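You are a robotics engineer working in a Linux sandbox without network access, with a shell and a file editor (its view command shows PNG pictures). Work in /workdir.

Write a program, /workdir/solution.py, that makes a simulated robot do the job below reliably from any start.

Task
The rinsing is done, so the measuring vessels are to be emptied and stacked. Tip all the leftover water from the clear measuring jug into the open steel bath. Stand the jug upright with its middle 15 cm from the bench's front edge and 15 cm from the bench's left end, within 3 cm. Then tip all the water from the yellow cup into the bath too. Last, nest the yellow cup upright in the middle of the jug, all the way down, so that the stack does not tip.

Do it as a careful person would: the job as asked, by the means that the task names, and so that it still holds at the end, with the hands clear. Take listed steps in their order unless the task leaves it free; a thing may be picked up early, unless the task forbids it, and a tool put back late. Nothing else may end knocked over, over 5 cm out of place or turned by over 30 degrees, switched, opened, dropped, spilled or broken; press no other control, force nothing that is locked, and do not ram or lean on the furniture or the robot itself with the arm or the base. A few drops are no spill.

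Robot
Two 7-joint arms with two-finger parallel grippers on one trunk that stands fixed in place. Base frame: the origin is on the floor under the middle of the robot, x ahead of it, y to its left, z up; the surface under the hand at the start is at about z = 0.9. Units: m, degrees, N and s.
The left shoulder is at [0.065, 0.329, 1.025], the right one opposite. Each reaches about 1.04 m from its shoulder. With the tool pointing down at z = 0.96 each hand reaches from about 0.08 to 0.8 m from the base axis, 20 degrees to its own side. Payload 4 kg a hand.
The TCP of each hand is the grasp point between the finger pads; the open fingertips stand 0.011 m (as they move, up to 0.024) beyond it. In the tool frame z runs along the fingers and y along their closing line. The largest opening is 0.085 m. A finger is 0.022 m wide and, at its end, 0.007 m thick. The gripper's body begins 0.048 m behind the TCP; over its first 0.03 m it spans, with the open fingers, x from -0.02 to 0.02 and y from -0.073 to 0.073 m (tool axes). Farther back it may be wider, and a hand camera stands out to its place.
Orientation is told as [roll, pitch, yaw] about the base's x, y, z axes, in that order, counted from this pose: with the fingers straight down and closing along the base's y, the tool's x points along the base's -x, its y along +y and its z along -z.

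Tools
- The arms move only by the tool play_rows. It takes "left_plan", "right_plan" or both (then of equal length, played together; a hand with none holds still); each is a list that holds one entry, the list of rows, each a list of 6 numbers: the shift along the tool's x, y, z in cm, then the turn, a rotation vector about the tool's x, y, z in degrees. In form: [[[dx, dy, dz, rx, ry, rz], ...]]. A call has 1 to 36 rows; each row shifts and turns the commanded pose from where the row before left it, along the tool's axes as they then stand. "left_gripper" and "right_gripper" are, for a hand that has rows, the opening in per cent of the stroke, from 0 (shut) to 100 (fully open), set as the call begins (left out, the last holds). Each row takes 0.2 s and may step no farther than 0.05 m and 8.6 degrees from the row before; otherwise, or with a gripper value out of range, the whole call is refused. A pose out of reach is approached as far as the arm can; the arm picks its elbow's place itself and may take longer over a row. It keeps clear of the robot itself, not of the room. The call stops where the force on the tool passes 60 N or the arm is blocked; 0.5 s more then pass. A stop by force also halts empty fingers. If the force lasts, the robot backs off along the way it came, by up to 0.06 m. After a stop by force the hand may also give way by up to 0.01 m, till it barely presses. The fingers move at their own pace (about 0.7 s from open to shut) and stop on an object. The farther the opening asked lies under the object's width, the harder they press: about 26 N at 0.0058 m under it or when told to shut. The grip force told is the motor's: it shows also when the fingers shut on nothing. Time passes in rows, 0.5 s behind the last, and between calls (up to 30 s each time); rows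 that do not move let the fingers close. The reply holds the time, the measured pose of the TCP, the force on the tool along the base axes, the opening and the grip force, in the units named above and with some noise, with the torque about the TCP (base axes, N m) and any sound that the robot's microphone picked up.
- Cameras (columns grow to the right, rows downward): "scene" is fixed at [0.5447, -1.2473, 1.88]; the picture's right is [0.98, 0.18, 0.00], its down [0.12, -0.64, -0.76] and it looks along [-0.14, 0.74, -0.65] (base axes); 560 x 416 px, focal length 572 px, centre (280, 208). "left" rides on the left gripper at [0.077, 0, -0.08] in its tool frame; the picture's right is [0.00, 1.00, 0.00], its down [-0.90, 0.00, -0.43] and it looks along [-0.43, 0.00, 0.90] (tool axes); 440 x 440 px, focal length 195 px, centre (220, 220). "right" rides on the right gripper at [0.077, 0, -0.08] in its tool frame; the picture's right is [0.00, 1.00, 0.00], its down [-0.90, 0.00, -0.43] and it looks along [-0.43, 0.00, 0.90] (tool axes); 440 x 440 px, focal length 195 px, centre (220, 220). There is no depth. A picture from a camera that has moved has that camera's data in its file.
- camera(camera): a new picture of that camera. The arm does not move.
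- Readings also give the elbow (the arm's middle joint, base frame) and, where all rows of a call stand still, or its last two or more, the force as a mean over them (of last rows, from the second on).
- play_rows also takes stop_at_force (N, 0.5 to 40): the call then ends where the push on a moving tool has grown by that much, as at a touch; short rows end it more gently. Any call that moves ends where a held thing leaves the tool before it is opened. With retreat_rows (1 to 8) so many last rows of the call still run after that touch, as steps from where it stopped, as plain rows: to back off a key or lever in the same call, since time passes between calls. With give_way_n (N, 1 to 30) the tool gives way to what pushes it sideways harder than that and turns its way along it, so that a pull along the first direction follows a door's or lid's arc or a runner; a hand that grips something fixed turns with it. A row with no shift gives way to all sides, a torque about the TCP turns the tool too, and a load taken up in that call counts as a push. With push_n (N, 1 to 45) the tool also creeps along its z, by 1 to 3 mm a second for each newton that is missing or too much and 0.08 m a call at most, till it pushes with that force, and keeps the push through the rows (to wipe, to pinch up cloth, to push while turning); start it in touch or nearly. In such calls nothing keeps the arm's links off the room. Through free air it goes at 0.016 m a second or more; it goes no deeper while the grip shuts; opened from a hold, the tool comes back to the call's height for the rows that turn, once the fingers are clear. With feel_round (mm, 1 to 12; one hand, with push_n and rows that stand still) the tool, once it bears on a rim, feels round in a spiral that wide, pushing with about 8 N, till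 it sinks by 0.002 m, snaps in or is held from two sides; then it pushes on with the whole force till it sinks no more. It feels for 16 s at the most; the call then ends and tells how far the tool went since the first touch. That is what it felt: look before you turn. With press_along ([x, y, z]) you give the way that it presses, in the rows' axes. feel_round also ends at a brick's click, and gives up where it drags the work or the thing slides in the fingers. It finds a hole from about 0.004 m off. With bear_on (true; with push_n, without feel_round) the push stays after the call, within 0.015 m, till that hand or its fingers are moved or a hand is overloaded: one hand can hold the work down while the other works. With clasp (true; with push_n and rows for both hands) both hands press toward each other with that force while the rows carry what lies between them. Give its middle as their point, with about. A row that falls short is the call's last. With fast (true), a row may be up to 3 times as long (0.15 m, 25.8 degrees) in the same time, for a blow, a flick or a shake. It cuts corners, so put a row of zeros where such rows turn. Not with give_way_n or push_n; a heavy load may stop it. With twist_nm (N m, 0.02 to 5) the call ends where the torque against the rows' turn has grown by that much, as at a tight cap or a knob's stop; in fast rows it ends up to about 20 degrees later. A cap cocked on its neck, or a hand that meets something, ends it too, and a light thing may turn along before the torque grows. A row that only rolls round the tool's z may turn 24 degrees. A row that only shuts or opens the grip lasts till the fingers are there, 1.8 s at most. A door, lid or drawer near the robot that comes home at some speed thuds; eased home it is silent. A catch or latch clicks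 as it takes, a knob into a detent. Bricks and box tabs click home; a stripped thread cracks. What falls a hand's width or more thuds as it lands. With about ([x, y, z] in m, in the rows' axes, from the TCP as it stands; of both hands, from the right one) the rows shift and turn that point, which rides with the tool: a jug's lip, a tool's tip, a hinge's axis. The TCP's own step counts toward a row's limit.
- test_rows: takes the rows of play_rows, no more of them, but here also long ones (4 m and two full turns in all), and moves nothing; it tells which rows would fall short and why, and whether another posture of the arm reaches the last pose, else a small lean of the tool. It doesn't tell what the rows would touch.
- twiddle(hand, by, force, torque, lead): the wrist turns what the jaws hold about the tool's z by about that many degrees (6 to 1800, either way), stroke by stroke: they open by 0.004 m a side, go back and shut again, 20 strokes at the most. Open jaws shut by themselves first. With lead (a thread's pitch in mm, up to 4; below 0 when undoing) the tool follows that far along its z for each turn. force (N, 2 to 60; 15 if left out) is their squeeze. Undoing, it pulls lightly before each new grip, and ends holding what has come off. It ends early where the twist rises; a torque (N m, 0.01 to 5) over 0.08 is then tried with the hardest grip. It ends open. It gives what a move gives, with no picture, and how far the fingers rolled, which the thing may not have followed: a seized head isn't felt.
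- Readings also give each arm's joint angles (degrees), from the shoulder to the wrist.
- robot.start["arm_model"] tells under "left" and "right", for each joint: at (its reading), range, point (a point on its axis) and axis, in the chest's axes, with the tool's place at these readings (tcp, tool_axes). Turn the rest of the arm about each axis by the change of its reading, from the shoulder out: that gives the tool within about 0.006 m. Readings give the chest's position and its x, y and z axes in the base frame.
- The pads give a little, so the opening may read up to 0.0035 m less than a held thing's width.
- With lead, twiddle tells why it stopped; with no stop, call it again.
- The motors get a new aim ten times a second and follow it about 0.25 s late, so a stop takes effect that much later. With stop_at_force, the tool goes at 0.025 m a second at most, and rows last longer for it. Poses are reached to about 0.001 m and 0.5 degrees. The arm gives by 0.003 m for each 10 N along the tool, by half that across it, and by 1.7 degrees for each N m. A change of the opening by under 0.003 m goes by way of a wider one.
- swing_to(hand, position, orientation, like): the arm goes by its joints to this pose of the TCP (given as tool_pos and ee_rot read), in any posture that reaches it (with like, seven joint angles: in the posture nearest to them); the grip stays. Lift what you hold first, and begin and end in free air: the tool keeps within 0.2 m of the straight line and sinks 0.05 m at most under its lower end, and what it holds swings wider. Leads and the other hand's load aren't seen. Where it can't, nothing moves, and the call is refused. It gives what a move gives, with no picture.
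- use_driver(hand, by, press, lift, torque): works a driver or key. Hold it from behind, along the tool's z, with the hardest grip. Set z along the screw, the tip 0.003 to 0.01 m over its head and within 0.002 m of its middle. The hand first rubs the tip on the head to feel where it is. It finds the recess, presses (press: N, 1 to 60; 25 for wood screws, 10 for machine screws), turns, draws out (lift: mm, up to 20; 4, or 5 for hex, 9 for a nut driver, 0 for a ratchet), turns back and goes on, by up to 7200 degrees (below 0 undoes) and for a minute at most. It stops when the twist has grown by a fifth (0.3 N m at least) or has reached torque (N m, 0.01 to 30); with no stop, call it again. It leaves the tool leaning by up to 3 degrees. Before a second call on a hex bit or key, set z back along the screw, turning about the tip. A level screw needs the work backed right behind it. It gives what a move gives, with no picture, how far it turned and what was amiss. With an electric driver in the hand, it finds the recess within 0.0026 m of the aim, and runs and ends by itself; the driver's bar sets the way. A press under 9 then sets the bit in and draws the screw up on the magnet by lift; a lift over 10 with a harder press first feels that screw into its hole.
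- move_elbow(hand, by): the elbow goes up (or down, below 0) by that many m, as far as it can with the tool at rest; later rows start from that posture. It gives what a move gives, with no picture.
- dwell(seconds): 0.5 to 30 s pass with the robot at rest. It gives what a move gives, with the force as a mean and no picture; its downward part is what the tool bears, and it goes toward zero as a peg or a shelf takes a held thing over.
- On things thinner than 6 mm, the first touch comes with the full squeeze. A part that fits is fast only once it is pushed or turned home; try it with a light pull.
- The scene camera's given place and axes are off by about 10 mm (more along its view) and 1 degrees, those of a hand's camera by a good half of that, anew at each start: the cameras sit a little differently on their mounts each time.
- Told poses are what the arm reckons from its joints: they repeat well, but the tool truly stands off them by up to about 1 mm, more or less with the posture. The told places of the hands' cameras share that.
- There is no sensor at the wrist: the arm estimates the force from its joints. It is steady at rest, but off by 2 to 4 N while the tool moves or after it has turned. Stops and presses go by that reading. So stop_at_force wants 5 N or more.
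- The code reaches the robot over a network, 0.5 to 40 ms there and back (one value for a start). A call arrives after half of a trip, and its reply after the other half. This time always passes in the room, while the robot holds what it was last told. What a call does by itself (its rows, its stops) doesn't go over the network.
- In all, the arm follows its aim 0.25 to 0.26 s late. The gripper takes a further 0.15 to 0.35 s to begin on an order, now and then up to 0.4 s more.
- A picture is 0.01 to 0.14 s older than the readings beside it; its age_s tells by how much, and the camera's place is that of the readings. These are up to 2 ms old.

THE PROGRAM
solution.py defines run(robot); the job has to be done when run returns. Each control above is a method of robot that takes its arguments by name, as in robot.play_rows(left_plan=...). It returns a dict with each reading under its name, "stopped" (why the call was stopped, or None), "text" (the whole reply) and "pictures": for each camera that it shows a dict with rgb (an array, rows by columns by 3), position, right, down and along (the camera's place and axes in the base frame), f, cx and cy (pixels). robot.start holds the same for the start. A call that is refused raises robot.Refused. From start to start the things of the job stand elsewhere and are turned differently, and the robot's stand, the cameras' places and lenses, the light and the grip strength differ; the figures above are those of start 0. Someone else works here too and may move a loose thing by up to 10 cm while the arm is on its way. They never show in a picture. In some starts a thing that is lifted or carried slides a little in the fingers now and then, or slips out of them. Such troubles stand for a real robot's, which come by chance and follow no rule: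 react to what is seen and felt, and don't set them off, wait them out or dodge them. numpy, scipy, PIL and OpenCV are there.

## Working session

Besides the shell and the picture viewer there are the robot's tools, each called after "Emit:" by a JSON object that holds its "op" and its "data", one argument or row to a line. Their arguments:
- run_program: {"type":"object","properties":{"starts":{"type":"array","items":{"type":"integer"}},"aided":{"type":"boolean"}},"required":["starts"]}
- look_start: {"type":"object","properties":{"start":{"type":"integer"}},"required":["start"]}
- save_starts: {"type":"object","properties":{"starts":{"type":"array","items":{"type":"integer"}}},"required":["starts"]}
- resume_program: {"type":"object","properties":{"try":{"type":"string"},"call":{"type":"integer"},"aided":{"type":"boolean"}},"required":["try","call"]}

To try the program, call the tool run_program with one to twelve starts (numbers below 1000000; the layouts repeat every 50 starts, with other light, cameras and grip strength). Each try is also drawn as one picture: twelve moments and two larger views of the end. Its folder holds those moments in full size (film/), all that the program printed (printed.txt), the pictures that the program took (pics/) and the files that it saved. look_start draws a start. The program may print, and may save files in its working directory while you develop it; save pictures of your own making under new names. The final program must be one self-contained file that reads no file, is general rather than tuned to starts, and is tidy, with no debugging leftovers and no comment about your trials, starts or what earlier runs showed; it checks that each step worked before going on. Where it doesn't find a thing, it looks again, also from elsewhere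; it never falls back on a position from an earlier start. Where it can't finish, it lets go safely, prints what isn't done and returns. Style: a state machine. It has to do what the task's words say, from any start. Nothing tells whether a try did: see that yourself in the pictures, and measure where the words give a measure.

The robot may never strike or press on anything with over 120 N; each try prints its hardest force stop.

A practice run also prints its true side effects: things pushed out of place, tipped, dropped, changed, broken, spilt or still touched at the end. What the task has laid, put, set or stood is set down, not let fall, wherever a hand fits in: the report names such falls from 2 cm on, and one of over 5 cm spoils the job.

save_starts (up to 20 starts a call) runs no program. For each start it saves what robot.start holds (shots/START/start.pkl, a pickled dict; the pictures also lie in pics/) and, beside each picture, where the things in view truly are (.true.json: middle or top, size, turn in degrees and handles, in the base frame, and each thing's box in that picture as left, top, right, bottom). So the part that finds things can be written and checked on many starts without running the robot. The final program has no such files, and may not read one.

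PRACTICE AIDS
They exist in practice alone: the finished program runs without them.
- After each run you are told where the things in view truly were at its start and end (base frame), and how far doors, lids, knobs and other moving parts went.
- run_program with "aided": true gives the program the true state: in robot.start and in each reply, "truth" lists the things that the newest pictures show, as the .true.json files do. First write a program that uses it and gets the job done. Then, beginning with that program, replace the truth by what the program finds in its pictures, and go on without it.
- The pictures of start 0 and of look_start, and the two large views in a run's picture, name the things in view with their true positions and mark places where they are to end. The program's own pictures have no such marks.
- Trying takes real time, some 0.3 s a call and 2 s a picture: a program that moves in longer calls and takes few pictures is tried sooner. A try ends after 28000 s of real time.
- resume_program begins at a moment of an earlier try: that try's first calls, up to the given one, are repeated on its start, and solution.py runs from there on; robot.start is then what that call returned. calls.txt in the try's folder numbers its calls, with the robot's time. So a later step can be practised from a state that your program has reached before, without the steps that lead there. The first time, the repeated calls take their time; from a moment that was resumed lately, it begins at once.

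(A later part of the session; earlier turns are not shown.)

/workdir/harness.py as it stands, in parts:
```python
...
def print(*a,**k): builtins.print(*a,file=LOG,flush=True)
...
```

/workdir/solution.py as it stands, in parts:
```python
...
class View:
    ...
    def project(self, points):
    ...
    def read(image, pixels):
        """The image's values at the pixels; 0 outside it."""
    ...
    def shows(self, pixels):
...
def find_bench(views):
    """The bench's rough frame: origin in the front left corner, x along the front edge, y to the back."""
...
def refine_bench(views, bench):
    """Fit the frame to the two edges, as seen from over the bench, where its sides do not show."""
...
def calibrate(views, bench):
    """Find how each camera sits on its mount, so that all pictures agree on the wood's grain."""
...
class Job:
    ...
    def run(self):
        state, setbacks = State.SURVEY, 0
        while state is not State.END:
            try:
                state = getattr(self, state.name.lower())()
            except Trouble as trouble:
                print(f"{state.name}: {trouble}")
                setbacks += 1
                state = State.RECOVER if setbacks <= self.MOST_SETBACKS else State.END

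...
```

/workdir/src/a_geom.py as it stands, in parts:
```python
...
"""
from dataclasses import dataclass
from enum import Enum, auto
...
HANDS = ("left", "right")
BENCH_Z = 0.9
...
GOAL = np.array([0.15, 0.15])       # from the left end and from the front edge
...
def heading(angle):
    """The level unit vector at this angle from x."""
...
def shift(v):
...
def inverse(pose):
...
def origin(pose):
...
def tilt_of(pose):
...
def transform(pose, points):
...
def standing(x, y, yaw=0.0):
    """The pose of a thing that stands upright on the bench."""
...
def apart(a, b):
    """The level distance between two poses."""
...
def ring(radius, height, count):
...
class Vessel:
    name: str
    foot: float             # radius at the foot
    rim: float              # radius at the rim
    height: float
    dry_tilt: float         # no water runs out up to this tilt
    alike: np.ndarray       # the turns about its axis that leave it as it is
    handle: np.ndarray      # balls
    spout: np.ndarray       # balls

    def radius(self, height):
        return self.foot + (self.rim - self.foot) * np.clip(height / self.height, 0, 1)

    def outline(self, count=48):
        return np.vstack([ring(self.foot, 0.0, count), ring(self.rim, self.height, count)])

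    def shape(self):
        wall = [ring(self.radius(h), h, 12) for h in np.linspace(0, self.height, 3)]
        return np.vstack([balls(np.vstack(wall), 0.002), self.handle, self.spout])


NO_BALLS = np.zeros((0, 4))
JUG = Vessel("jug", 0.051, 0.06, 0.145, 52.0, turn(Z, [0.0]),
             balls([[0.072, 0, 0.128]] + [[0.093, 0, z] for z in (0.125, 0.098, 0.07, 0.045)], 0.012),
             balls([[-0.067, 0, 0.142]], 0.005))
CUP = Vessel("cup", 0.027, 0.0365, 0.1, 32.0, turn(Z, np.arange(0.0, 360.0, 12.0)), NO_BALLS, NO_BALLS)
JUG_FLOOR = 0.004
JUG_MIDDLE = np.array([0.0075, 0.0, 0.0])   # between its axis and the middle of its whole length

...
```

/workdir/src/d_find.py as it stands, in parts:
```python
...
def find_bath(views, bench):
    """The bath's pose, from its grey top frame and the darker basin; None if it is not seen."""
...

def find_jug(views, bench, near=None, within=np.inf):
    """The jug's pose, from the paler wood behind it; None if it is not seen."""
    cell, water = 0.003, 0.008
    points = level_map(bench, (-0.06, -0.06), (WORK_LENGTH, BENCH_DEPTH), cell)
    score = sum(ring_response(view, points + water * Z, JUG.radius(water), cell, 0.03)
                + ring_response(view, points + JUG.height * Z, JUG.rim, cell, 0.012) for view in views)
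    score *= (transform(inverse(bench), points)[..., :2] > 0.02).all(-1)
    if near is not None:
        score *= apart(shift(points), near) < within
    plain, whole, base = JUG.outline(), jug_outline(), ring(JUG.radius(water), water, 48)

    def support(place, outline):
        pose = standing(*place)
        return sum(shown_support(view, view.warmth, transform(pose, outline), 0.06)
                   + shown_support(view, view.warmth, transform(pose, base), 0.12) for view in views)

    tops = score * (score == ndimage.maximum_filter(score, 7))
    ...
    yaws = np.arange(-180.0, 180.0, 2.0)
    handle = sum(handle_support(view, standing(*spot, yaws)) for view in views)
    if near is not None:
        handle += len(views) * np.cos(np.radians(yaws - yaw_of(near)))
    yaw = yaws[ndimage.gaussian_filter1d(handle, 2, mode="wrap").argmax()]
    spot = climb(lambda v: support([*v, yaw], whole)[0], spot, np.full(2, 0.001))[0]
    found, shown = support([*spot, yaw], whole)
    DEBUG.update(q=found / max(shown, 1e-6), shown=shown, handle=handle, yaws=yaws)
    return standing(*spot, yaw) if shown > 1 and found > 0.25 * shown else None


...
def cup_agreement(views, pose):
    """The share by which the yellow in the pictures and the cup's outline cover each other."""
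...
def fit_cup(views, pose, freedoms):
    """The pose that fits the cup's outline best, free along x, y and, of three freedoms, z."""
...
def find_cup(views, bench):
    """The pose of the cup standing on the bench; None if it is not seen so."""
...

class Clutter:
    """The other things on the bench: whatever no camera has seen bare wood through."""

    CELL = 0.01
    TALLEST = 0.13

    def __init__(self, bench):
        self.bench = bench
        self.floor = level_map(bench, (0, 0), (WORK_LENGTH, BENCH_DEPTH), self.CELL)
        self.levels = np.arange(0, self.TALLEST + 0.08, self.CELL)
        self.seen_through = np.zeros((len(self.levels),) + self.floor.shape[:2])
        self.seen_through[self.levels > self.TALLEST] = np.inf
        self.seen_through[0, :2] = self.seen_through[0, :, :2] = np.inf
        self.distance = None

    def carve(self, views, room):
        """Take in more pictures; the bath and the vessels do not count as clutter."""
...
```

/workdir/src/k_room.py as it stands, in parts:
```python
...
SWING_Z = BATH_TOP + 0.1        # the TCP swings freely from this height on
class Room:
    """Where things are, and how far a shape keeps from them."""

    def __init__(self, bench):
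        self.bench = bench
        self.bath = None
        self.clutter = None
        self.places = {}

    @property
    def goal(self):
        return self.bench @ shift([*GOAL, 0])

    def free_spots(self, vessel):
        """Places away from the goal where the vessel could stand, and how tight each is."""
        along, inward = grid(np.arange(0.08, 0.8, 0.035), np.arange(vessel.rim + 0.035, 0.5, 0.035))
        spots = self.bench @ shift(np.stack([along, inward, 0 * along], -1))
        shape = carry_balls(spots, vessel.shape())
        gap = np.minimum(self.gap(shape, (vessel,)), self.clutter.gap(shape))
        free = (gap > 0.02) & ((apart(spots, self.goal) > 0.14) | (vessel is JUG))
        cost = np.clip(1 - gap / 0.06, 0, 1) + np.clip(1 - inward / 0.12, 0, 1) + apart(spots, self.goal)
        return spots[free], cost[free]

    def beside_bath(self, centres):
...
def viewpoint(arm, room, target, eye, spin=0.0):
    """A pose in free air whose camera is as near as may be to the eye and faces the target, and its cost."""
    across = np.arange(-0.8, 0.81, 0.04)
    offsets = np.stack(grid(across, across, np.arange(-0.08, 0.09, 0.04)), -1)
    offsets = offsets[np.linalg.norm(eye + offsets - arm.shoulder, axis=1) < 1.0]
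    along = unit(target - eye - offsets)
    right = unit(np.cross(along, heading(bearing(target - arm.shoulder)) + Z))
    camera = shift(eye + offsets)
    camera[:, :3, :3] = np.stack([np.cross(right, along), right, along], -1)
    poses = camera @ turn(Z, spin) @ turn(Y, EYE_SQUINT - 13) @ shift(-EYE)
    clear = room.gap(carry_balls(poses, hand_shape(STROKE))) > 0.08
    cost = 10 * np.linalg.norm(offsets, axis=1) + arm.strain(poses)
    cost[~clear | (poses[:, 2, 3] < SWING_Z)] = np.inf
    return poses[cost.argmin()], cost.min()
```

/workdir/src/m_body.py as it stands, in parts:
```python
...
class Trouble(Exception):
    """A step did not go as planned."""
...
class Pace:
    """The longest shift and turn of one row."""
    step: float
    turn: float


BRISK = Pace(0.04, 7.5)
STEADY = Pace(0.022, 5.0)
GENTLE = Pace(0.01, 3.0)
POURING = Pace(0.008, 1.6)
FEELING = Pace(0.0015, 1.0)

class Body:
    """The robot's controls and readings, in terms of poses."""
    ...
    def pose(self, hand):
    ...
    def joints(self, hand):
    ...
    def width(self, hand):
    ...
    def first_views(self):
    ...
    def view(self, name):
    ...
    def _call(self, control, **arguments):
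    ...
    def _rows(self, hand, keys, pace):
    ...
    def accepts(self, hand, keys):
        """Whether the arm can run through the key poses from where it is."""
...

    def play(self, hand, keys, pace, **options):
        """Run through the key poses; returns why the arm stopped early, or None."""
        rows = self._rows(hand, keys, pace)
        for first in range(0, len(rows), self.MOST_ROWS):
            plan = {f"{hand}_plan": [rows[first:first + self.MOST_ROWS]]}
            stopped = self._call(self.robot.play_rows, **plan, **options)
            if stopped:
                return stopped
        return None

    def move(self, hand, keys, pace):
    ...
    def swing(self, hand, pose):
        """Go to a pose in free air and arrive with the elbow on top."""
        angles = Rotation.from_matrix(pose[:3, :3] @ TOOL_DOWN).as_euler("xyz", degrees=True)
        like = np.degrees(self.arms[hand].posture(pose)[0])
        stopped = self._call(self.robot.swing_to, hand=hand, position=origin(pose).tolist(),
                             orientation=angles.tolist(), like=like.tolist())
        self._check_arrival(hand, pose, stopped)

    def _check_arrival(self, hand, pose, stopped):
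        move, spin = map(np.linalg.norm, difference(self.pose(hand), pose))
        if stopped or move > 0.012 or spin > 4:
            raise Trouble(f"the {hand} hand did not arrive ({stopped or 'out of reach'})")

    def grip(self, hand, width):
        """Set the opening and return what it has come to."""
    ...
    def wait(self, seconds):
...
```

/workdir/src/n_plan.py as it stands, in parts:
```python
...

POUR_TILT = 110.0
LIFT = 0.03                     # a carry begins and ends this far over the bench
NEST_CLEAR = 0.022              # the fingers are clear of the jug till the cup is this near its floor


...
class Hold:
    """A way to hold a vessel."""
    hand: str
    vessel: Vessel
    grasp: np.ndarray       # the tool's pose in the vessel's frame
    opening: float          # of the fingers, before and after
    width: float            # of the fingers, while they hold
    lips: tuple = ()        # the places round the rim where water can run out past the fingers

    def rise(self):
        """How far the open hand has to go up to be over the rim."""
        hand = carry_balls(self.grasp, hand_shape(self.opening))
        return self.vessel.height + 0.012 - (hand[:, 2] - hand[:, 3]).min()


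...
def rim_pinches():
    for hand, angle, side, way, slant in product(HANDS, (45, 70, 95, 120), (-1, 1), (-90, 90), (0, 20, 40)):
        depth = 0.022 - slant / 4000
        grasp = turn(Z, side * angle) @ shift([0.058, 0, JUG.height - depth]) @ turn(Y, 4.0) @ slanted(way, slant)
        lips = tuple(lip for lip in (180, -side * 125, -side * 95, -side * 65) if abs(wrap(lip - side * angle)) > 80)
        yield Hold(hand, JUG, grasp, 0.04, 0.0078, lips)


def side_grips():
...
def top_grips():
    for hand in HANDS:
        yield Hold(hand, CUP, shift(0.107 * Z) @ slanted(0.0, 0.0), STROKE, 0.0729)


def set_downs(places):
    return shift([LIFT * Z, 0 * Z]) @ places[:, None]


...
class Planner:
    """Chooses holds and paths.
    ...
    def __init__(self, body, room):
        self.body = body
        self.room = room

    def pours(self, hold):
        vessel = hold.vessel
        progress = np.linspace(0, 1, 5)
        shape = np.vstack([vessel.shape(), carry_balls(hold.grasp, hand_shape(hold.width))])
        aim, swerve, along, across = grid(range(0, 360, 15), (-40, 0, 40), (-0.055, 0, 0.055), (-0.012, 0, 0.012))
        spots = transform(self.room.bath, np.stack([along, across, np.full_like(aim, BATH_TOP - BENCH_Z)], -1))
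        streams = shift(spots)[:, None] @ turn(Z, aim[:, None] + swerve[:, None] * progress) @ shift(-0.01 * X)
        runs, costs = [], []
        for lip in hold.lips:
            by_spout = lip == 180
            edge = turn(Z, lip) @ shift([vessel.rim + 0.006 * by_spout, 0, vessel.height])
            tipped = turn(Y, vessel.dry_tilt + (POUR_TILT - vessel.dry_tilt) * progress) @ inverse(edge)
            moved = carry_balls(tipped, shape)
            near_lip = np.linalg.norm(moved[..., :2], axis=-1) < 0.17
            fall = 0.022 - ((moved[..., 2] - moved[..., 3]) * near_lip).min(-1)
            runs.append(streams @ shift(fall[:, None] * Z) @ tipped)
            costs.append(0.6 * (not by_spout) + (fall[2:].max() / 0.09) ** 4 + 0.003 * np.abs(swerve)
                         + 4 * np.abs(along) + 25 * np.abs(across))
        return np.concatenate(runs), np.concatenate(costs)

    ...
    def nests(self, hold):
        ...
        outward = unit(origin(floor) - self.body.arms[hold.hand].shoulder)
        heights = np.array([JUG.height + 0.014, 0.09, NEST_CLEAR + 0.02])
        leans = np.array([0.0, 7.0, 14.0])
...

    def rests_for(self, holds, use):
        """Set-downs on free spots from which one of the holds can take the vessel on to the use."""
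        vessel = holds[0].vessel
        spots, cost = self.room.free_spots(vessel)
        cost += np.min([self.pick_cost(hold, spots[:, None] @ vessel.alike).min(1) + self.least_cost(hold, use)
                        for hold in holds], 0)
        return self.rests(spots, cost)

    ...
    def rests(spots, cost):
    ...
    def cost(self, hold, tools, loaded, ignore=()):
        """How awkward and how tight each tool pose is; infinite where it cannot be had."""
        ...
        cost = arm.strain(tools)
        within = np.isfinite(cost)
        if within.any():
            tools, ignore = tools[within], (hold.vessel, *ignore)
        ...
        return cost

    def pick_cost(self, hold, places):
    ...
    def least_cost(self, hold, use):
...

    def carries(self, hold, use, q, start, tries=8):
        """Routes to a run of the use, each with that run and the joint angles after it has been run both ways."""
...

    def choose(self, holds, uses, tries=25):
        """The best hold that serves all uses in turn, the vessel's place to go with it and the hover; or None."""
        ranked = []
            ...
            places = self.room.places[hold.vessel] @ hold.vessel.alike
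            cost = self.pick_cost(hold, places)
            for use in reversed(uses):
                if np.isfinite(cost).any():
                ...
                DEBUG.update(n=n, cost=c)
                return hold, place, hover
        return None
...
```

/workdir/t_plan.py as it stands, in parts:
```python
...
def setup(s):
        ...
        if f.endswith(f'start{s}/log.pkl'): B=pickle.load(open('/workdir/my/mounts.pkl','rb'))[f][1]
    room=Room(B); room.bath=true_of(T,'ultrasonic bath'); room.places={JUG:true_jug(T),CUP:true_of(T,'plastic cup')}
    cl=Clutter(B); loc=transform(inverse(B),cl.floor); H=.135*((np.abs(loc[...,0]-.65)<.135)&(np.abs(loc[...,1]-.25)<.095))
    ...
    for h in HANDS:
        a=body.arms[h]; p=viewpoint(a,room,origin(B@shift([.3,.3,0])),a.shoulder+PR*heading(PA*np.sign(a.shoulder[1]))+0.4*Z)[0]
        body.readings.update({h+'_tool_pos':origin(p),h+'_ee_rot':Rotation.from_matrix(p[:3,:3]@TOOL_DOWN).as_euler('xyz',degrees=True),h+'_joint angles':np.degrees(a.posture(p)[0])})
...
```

View /workdir/my/a.png

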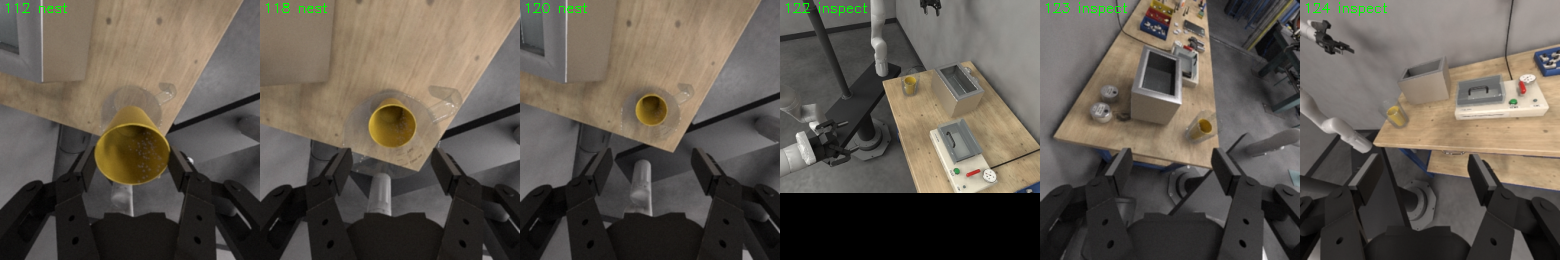

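```bash
cd /workdir && cat > src/s_job.py <<'EOF'


# ------------------------------------------------------------------- the job

class State(Enum):
    SURVEY = auto()
    INSPECT = auto()
    CHOOSE = auto()
    TAKE = auto()
    POUR = auto()
    SET_DOWN = auto()
    NEST = auto()
    CHECK_STACK = auto()
    RECOVER = auto()
    LET_GO = auto()
    END = auto()


class Job:
    """The state machine. Each state's method does one step, checks it and returns the next state."""

    PATIENCE = 12           # setbacks after which nothing new is picked up
    MOST_POURS = 3
    SURVEY_SPOTS = ((0.15, 0.15, -55), (0.35, 0.4, 0), (0.55, 0.15, 55))

    def __init__(self, robot):
        self.body = Body(robot)
        self.room = Room()
        self.planner = Planner(self.body, self.room)
        self.calibration_views = self.body.first_views()
        self.views = []                     # taken for the next state to judge
        self.surveys = self.setbacks = 0
        self.pours = {JUG: 0, CUP: 0}
        self.wet = {JUG: True, CUP: True}
        self.nested = False
        self.hold = self.aim = self.hover = None
        self.holding = False
        self.agenda = []                    # the states and uses still to come with this hold
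        self.way_back = []                  # the poses that right a tipped vessel

    def run(self):
        steps = {State.SURVEY: self.survey, State.INSPECT: self.inspect, State.CHOOSE: self.choose,
                 State.TAKE: self.take, State.POUR: self.pour, State.SET_DOWN: self.set_down,
                 State.NEST: self.nest, State.CHECK_STACK: self.check_stack,
                 State.RECOVER: self.recover, State.LET_GO: self.let_go}
        state = State.SURVEY
        while state is not State.END:
            try:
                state = steps[state]()
            except Trouble as trouble:
                print(f"{state.name}: {trouble}")
                self.setbacks += 1
                state = State.RECOVER if self.setbacks < self.PATIENCE + 4 else State.LET_GO
        self.report()

    def report(self):
        steps = {"emptying the jug": not self.wet[JUG], "standing the jug in its place": self.jug_placed(0.022),
                 "emptying the cup": not self.wet[CUP], "nesting the cup in the jug": self.nested}
        undone = [name for name, done in steps.items() if not done]
        print(f"Not done: {', '.join(undone)}." if undone else "Done: both vessels are empty and stacked in place.")

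    # states

    def survey(self):
        """Look at the bench from several sides, each time from others."""
        body, room = self.body, self.room
        for hand in HANDS:
            self.guess_bench()
            self.withdraw(hand)
        self.views = self.overview()
        self.guess_bench()
        for hand in HANDS:
            for along, inward, spin in self.SURVEY_SPOTS:
                target = room.point(along, inward)
                eye = target + 0.5 * Z + 0.1 * (self.surveys > 0) * heading(135.0 * self.surveys)
                with suppress(Trouble):
                    body.swing(hand, viewpoint(body.arms[hand], room, target, eye, spin))
                    self.views.append(body.view(hand))
            self.park(hand)
        self.surveys += 1
        if room.clutter is None:
            self.measure_bench()
        return State.INSPECT

    def inspect(self):
        """Find everything anew, with both hands out of the way."""
        room = self.room
        overview = self.overview()
        views, self.views = self.views + overview, []
        room.bath = find_bath(views, room.bench)
        found = {JUG: find_jug(views, room.bench, room.places.get(JUG))}
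        if not self.nested:
            found[CUP] = find_cup(views, room.bench)
        room.places = {vessel: place for vessel, place in found.items() if place is not None}
        missing = [vessel.name for vessel in found if vessel not in room.places] + ["bath"] * (room.bath is None)
        if missing:
            print(f"INSPECT: no standing {' or '.join(missing)} is seen")
            self.setbacks += 3
            return State.SURVEY if self.setbacks <= self.PATIENCE else State.END
        room.clutter.carve(views, room)
        self.check_water(JUG, overview, room.places[JUG])
        return State.CHOOSE

    def choose(self):
        """Decide what to pick up next, how, and what to do with it."""
        if self.setbacks > self.PATIENCE:
            return State.END
        for detour, (holds, agenda) in enumerate(self.errands()):
            choice = self.planner.choose(holds, [use for _, use in agenda])
            if choice is not None:
                self.hold, self.aim, self.hover = choice
                self.agenda = agenda
                self.setbacks += detour
                return State.TAKE
        return State.END

    def take(self):
        body, hold = self.body, self.hold
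        above = shift(hold.rise() * Z)
        body.swing(hold.hand, self.hover)
        body.grip(hold.hand, hold.opening)
        body.move(hold.hand, [above @ self.aim], STEADY)
        self.aim = self.correction(hold, 0.012) @ self.aim
        body.move(hold.hand, [above @ self.aim, self.aim], WARY)
        if hold.vessel is CUP:
            self.correction(hold, 0.008)
        body.grip(hold.hand, 0.0)
        self.check_grip()
        self.holding = True
        body.move(hold.hand, [shift(LIFT * Z) @ self.aim], GENTLE)
        self.check_grip()
        return self.agenda[0][0]

    def pour(self):
        body, room, hold = self.body, self.room, self.hold
        run = self.carry()
        bath = find_bath(self.overview(), room.bench)
        if bath is not None and apart(bath, room.bath) > 0.015:
            room.bath = bath
            run = self.carry()
        self.way_back = run[::-1]
        body.move(hold.hand, run[1:], POURING)
        body.wait(DRAIN_SECONDS)
        self.check_grip()
        self.pours[hold.vessel] += 1
        body.move(hold.hand, self.way_back, GENTLE)
        self.way_back = []
        self.agenda.pop(0)
        return self.agenda[0][0]

    def set_down(self):
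        body, hold = self.body, self.hold
        self.feel_down(self.carry()[-1], 0.018)
        place = self.room.places[hold.vessel] = self.aim @ inverse(hold.grasp)
        if hold.vessel is CUP:
            self.check_water(CUP, [body.view(hold.hand)], place)
        self.release(hold.opening)
        self.withdraw(hold.hand)
        return State.INSPECT

    def nest(self):
        body, room, hold = self.body, self.room, self.hold
        run = self.carry()
        jug = find_jug([body.view(name) for name in body.cameras if name != hold.hand], room.bench, room.places[JUG])
        if jug is not None and apart(jug, room.places[JUG]) > 0.012:
            raise Trouble("the jug is not where it was")
        body.move(hold.hand, run[1:], WARY)
        self.feel_down(shift(-LIFT * Z) @ run[-1], 0.021)
        body.move(hold.hand, [shift(0.0015 * Z) @ body.pose(hold.hand)], GENTLE)
        self.release(hold.width + 0.008)
        self.rise(hold.hand)
        self.views = [body.view(hold.hand)]
        self.park(hold.hand)
        return State.CHECK_STACK

    def check_stack(self):
        """The cup has to stand on the jug's floor, in its middle."""
        floor = self.room.places[JUG] @ shift(JUG_FLOOR * Z)
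        from_above, self.views = self.views, []
        cup = fit_cup(from_above + self.overview(), floor, 3)
        self.nested = (cup_agreement(from_above, cup) > 0.75 and apart(cup, floor) < 0.012
                       and abs(cup[2, 3] - floor[2, 3]) < 0.008)
        if not self.nested:
            raise Trouble("the cup does not stand in the middle of the jug")
        return State.INSPECT

    def recover(self):
        """Put down what is still held, else clear the hands; then look again."""
        body, hold = self.body, self.hold
        if self.room.clutter is None:
            self.setbacks += 3
            return State.SURVEY
        if hold is not None:
            self.planner.shun(hold.hand, self.aim)
        if self.holding and hold.fits(body.width(hold.hand)):
            self.right_vessel()
            self.agenda = [(State.SET_DOWN, self.planner.rests(*self.room.free_spots(hold.vessel)))]
            return State.SET_DOWN
        if hold is not None:
            self.release(hold.opening)
            self.withdraw(hold.hand)
        return State.INSPECT

    def let_go(self):
        """Lower what is held onto whatever lies under it, and clear the hand."""
        if self.holding:
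            hand = self.hold.hand
            with suppress(Trouble):
                self.right_vessel()
                lowered = self.body.pose(hand)
                lowered[2, 3] = BENCH_Z + self.hold.grasp[2, 3] - 0.01
                self.body.play(hand, [lowered], WARY)
                self.release(self.hold.opening)
                self.withdraw(hand)
        return State.END

    # what the states share

    def errands(self):
        """The holds and the agenda for the next step of the job, then for detours that may make it possible."""
        planner = self.planner
        pour, stand, nest = (State.POUR, planner.pours), (State.SET_DOWN, planner.stands), (State.NEST, planner.nests)
        if self.wet[JUG] and self.pours[JUG] < self.MOST_POURS:
            holds, agenda = RIM_PINCHES, [pour, stand]
        elif not self.jug_placed(0.02 if self.pours[CUP] else 0.012):
            holds, agenda = RIM_PINCHES, [stand]
        elif self.wet[CUP] and self.pours[CUP] < self.MOST_POURS:
            holds, agenda = SIDE_GRIPS, [pour, (State.SET_DOWN, planner.rests_for(TOP_GRIPS, planner.nests))]
        elif not self.nested:
            holds, agenda = TOP_GRIPS, [nest]
        else:
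            return
        yield holds, agenda
        if holds is RIM_PINCHES:
            yield RIM_PINCHES, [(State.SET_DOWN, planner.rests_for(holds, *(use for _, use in agenda)))]
            yield SIDE_GRIPS, [(State.SET_DOWN, planner.rests_for(SIDE_GRIPS, planner.pours))]
        else:
            yield SIDE_GRIPS, [(State.SET_DOWN, planner.rests_for(holds, agenda[0][1]))]
        print(f"CHOOSE: no hand can get at the {holds[0].vessel.name} and take it where it has to go")

    def jug_placed(self, within):
        return JUG in self.room.places and apart(self.room.places[JUG] @ shift(JUG_MIDDLE), self.room.goal) < within

    def overview(self):
        return [self.body.view(name) for name in self.body.cameras]

    def guess_bench(self):
        if self.room.clutter is None:
            bench = find_bench(self.calibration_views + self.views)
            self.room.bench = self.room.bench if bench is None else bench

    def measure_bench(self):
        self.guess_bench()
        self.calibration_views += self.views
        calibrated = calibrate(self.calibration_views, self.room.bench)
        bench = refine_bench(self.calibration_views, self.room.bench)
        if bench is None or not (calibrated or self.surveys > 1):
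            raise Trouble("the bench is not seen well enough")
        self.room.bench, self.room.clutter = bench, Clutter(bench)

    def correction(self, hold, most):
        """The small shift from where the hand aims to where its camera sees the vessel."""
        expected, views = self.aim @ inverse(hold.grasp), [self.body.view(hold.hand)]
        if hold.vessel is JUG:
            place = find_jug(views, self.room.bench, expected, least=0.25)
        else:
            place = find_cup(views, self.room.bench)
        if place is None or apart(place, expected) > most:
            raise Trouble(f"the {hold.vessel.name} is not seen where it was")
        return shift(origin(place) - origin(expected))

    def check_water(self, vessel, views, place):
        if self.wet[vessel] and self.pours[vessel]:
            self.wet[vessel] = water_shows(views, vessel, place)

    def check_grip(self):
        if not self.hold.fits(self.body.width(self.hold.hand)):
            raise Trouble(f"the {self.hold.vessel.name} is not in the fingers")

    def carry(self):
        """Take the vessel to where the agenda's next use begins, and return that use's tool poses."""
        body, hold = self.body, self.hold
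        use = self.agenda[0][1]
        for route, run, _ in self.planner.carries(hold, use, body.joints(hold.hand), body.pose(hold.hand), 16):
            if body.accepts(hold.hand, [*route, *run]):
                self.aim = run[-1]
                body.move(hold.hand, route, STEADY)
                self.check_grip()
                return run
        raise Trouble(f"there is no way to carry the {hold.vessel.name} on")

    def feel_down(self, seated, slack):
        """Lower the vessel until it, or the hand, bears on something near the pose in which it is seated."""
        for _ in range(2):
            self.body.play(self.hold.hand, [shift(-0.012 * Z) @ seated], FEELING)
            self.check_grip()
            if self.body.pose(self.hold.hand)[2, 3] < seated[2, 3] + slack:
                return
        raise Trouble(f"something is in the way under the {self.hold.vessel.name}")

    def right_vessel(self):
        """Bring the held vessel back from a pour, or up from where it bears."""
        body, hold = self.body, self.hold
        tool, to_vessel = body.pose(hold.hand), inverse(hold.grasp)
        way = [pose for pose in self.way_back if tilt_of(pose @ to_vessel) < tilt_of(tool @ to_vessel)]
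        in_jug = hold.vessel is CUP and apart(tool, self.room.places[JUG]) < JUG.rim
        lift = BENCH_Z + LIFT + in_jug * (JUG.height - 0.015) - (tool @ to_vessel)[2, 3]
        self.way_back = []
        body.play(hold.hand, way or [shift(max(lift, 0) * Z) @ tool], GENTLE)

    def release(self, opening):
        self.body.grip(self.hold.hand, opening)
        self.holding = False

    def rise(self, hand):
        """Take the empty hand straight up off a vessel, and on into free air."""
        tool, hold = self.body.pose(hand), self.hold
        keys = [shift(max(SWING_Z + 0.04 - tool[2, 3], 0) * Z) @ tool]
        if hold is not None and hold.hand == hand and tool[2, 3] < SWING_Z:
            above = shift(hold.rise() * Z) @ tool
            hover = self.planner.hover(hold, above)
            keys = keys if hover is None else [above, hover]
        self.body.play(hand, keys, STEADY)

    def park(self, hand):
        """Take the hand out of the way, to where its camera overlooks the work."""
        arm = self.body.arms[hand]
        eye = arm.shoulder + 0.42 * heading(35 * np.sign(arm.shoulder[1])) + 0.4 * Z
        self.body.swing(hand, viewpoint(arm, self.room, self.room.point(0.3, 0.3), eye))

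    def withdraw(self, hand):
        self.rise(hand)
        self.park(hand)


def run(robot):
    Job(robot).run()
EOF
python - <<'EOF'
def edit(p,*pairs):
    s=open(p).read()
    for a,b in pairs:
        assert s.count(a)==1,(p,a,s.count(a))
        s=s.replace(a,b)
    open(p,'w').write(s)
open('/workdir/ed.py','w').write('''def edit(p,*pairs):
    s=open(p).read()
    for a,b in pairs:
        assert s.count(a)==1,(p,a,s.count(a))
        s=s.replace(a,b)
    open(p,'w').write(s)
''')
edit('src/a_geom.py',
 ('from dataclasses','from contextlib import suppress\nfrom dataclasses'),
 ('''    alike: np''','''    wet_warmth: float       # its floor looks greyer than this while water covers it
    alike: np'''),
 ('0.145, 52.0, turn','0.145, 52.0, 0.48, turn'),('0.1, 32.0, turn','0.1, 32.0, 2.4, turn'),
 ('np.array([0.0075, 0.0, 0.0])   #','np.array([0.006, 0.0, 0.0])    #'))
edit('src/d_find.py',
 ('def find_jug(views, bench, near=None, within=np.inf):','def find_jug(views, bench, near=None, least=0.38):'),
 ('near) < within','near) < 0.14'),('found > 0.25 * shown','found > least * shown'),
 ('class Clutter:','''def water_shows(views, vessel, place):
    floor = transform(place, np.vstack([ring(share * vessel.foot, 0.01, 24) for share in (0.3, 0.55, 0.75)]))
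    warmth = [view.read(view.warmth, view.project(floor))[view.shows(view.project(floor))] for view in views]
    return np.sum(np.concatenate(warmth) < vessel.wet_warmth) > sum(map(len, warmth)) / 2


class Clutter:'''))
edit('src/k_room.py',
 ('''    def __init__(self, bench):
        self.bench = bench
''','''    def __init__(self):
        self.bench = standing(0.2, 0.3, -90.0)      # straight ahead is where to look until it has been seen
'''),
 ('''    @property
    def goal(self):
        return self.bench @ shift([*GOAL, 0])
''','''    @property
    def goal(self):
        return self.bench @ shift([*GOAL, 0])

    def point(self, along, inward):
        return origin(self.bench @ shift([along, inward, 0]))
'''),
 ('0.035, 0.5, 0.035','0.035, 0.43, 0.035'),
 (' and faces the target, and its cost.',' and faces the target.'),('return poses[cost.argmin()], cost.min()','return poses[cost.argmin()]'))
edit('src/m_body.py',
 ('''    """The longest shift and turn of one row."""
    step: float
    turn: float
''','''    """The longest shift and turn of one row, and the touch in newtons that ends the move."""
    step: float
    turn: float
    touch: float = 0.0
'''),
 ('BRISK = Pace(0.04, 7.5)\n',''),('GENTLE = Pace(0.01, 3.0)','GENTLE = Pace(0.012, 3.5)'),
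 ('FEELING = Pace(0.0015, 1.0)','WARY = Pace(0.005, 1.5, 7.0)\nFEELING = Pace(0.0015, 1.0, 5.0)'),
 ('def play(self, hand, keys, pace, **options):','def play(self, hand, keys, pace):'),
 ('''        rows = self._rows(hand, keys, pace)
        for''','''        rows = self._rows(hand, keys, pace)
        options = {"stop_at_force": pace.touch} if pace.touch else {}
        for'''),
 ('''        stopped = self._call(self.robot.swing_to, hand=hand, position=origin(pose).tolist(),
                             orientation=angles.tolist(), like=like.tolist())
''','''        try:
            stopped = self._call(self.robot.swing_to, hand=hand, position=origin(pose).tolist(),
                                 orientation=angles.tolist(), like=like.tolist())
        except Trouble:
            if not self.accepts(hand, [pose]):
                raise
            stopped = self.play(hand, [pose], STEADY)
'''))
edit('src/n_plan.py',
 ('NEST_CLEAR = 0.022              # the fingers are clear of the jug till the cup is this near its floor\n',''),
 ('POUR_TILT = 110.0\n','POUR_TILT = 110.0\nDRAIN_SECONDS = 2.5\n'),
 ('NEST_CLEAR + 0.02','LIFT'),
 ('''past the fingers
''','''past the fingers
    looseness: float = 0.0  # a cost for a hold in which the vessel turns more easily

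    def fits(self, width):
        return -0.06 * self.width - 0.004 < width - self.width < 0.005
'''),
 ('(-90, 90), (0, 20, 40)):','(-90, 90), (10, 28, 40)):'),('(45, 70, 95, 120)','(48, 66, 85, 103, 120)'),
 ('(180, -side * 125, -side * 95, -side * 65)','(180, -side * 130, -side * 100, -side * 70)'),
 ('0.04, 0.0078, lips)','0.04, 0.007, lips, (40 - slant) / 25)'),
 ('shift(0.107 * Z)','shift(0.104 * Z)'),
 ('def set_downs(','RIM_PINCHES, SIDE_GRIPS, TOP_GRIPS = list(rim_pinches()), list(side_grips()), list(top_grips())\n\n\ndef set_downs('),
 ('''            costs.append(0.6 * (not by_spout) +''','''            twist = 1 - (hold.grasp[:3, 1] @ heading(lip)) ** 2
            costs.append(twist + 0.3 * (not by_spout) +'''),
 ('def rests_for(self, holds, use):','def rests_for(self, holds, *uses):'),('on to the use."""','on to the uses."""'),
 ('''.min(1) + self.least_cost(hold, use)
                        for hold in holds], 0)''','''.min(1)
                        + sum(self.least_cost(hold, use) for use in uses) for hold in holds], 0)'''),
 ('''        self.room = room

    def pours''','''        self.room = room
        self.shunned = {hand: [] for hand in HANDS}

    def shun(self, hand, tool):
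        """Prefer other tool poses to this one from now on."""
        self.shunned[hand].append(tool)

    def pours'''),
 ('''        within = np.isfinite(cost)
''','''        for tool in self.shunned[hold.hand]:
            cost += (apart(tools, tool) < 0.03) & (np.abs(tools - tool).max((-1, -2)) < 0.25)
        within = np.isfinite(cost)
'''),
 ('cost = self.pick_cost(hold, places)\n','cost = self.pick_cost(hold, places) + hold.looseness\n'),
 ("the vessel's place to go with it and the hover; or None.","the tool's pose for it and the hover; or None."),
 ('return hold, place, hover','return hold, place @ hold.grasp, hover'),
 ('def carries(self, hold, use, q, start, tries=8):','def carries(self, hold, use, q, start, tries):'))
edit('t_plan.py',('room=Room(B);','room=Room(); room.bench=B;'),('0.4*Z)[0]','0.4*Z)'))
EOF
export OMP_NUM_THREADS=1; (python t_plan.py 'range(0,20)' > my/p1.txt & python t_plan.py 'range(20,40)' > my/p2.txt; wait); cat my/p1.txt my/p2.txt | cut -c1-30 | paste - - - - -; grep -c NONE my/p?.txt; cat src/*.py harness.py > solution.py; python -m pyflakes solution.py 2>&1 | head
```

```text
 0 J l a -66 s40 c0.8 n0/40 2s	 1 J l a -85 s40 c0.7 n0/75 3s	 2 J l a  66 s40 c0.9 n0/59 3s	 3 J l a -85 s40 c0.7 n0/70 3s	 4 J l a 103 s40 c0.6 n0/65 2s
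 5 J l a-103 s40 c1.2 n1/20 3s	 6 J l a-103 s40 c1.2 n0/24 2s	 7 J l a -48 s40 c0.7 n0/73 2s	 8 J l a 103 s40 c0.7 n0/52 2s	 9 J l a  48 s40 c0.7 n0/91 3s
10 J l a 103 s40 c1.2 n0/21 1s	11 J l a -66 s40 c0.9 n0/43 2s	12 J l a 103 s40 c0.7 n0/65 2s	13 J l a  85 s40 c0.8 n0/53 2s	14 J l a 103 s40 c0.7 n0/57 2s
15 J l a -66 s40 c0.9 n0/34 2s	16 J l a -48 s40 c0.7 n0/8 1s 	17 J l a -85 s40 c0.7 n0/80 2s	18 J l a -66 s40 c0.8 n0/32 2s	19 J l a 103 s40 c0.7 n0/47 2s
20 J l a 103 s40 c0.7 n0/34 2s	21 J l a -66 s40 c0.8 n0/46 2s	22 J l a -48 s40 c0.7 n0/59 2s	23 J l a -48 s40 c0.7 n0/53 2s	24 J l a-103 s40 c1.1 n0/20 2s
25 J l a -66 s40 c0.8 n0/51 2s	26 J r a  48 s40 c0.7 n0/77 3s	27 J l a 120 s40 c0.7 n0/58 2s	28 J l a -85 s40 c0.7 n0/34 1s	29 J l a -66 s40 c0.9 n0/42 2s
30 J l a -66 s40 c0.8 n0/36 2s	31 J l a-103 s40 c0.7 n0/66 2s	32 J l a-103 s40 c1.2 n0/11 2s	33 J l a -66 s40 c0.8 n0/42 2s	34 J l a-103 s40 c0.7 n0/44 2s
35 J l a 103 s40 c0.7 n0/51 2s	36 J l a -48 s40 c0.7 n0/53 2s	37 J r a  48 s40 c0.7 n0/76 3s	38 J l a-103 s40 c0.7 n0/51 2s	39 J l a -85 s40 c0.7 n0/78 2s
my/p1.txt:0
my/p2.txt:0
python3.13: No module named pyflakes
```

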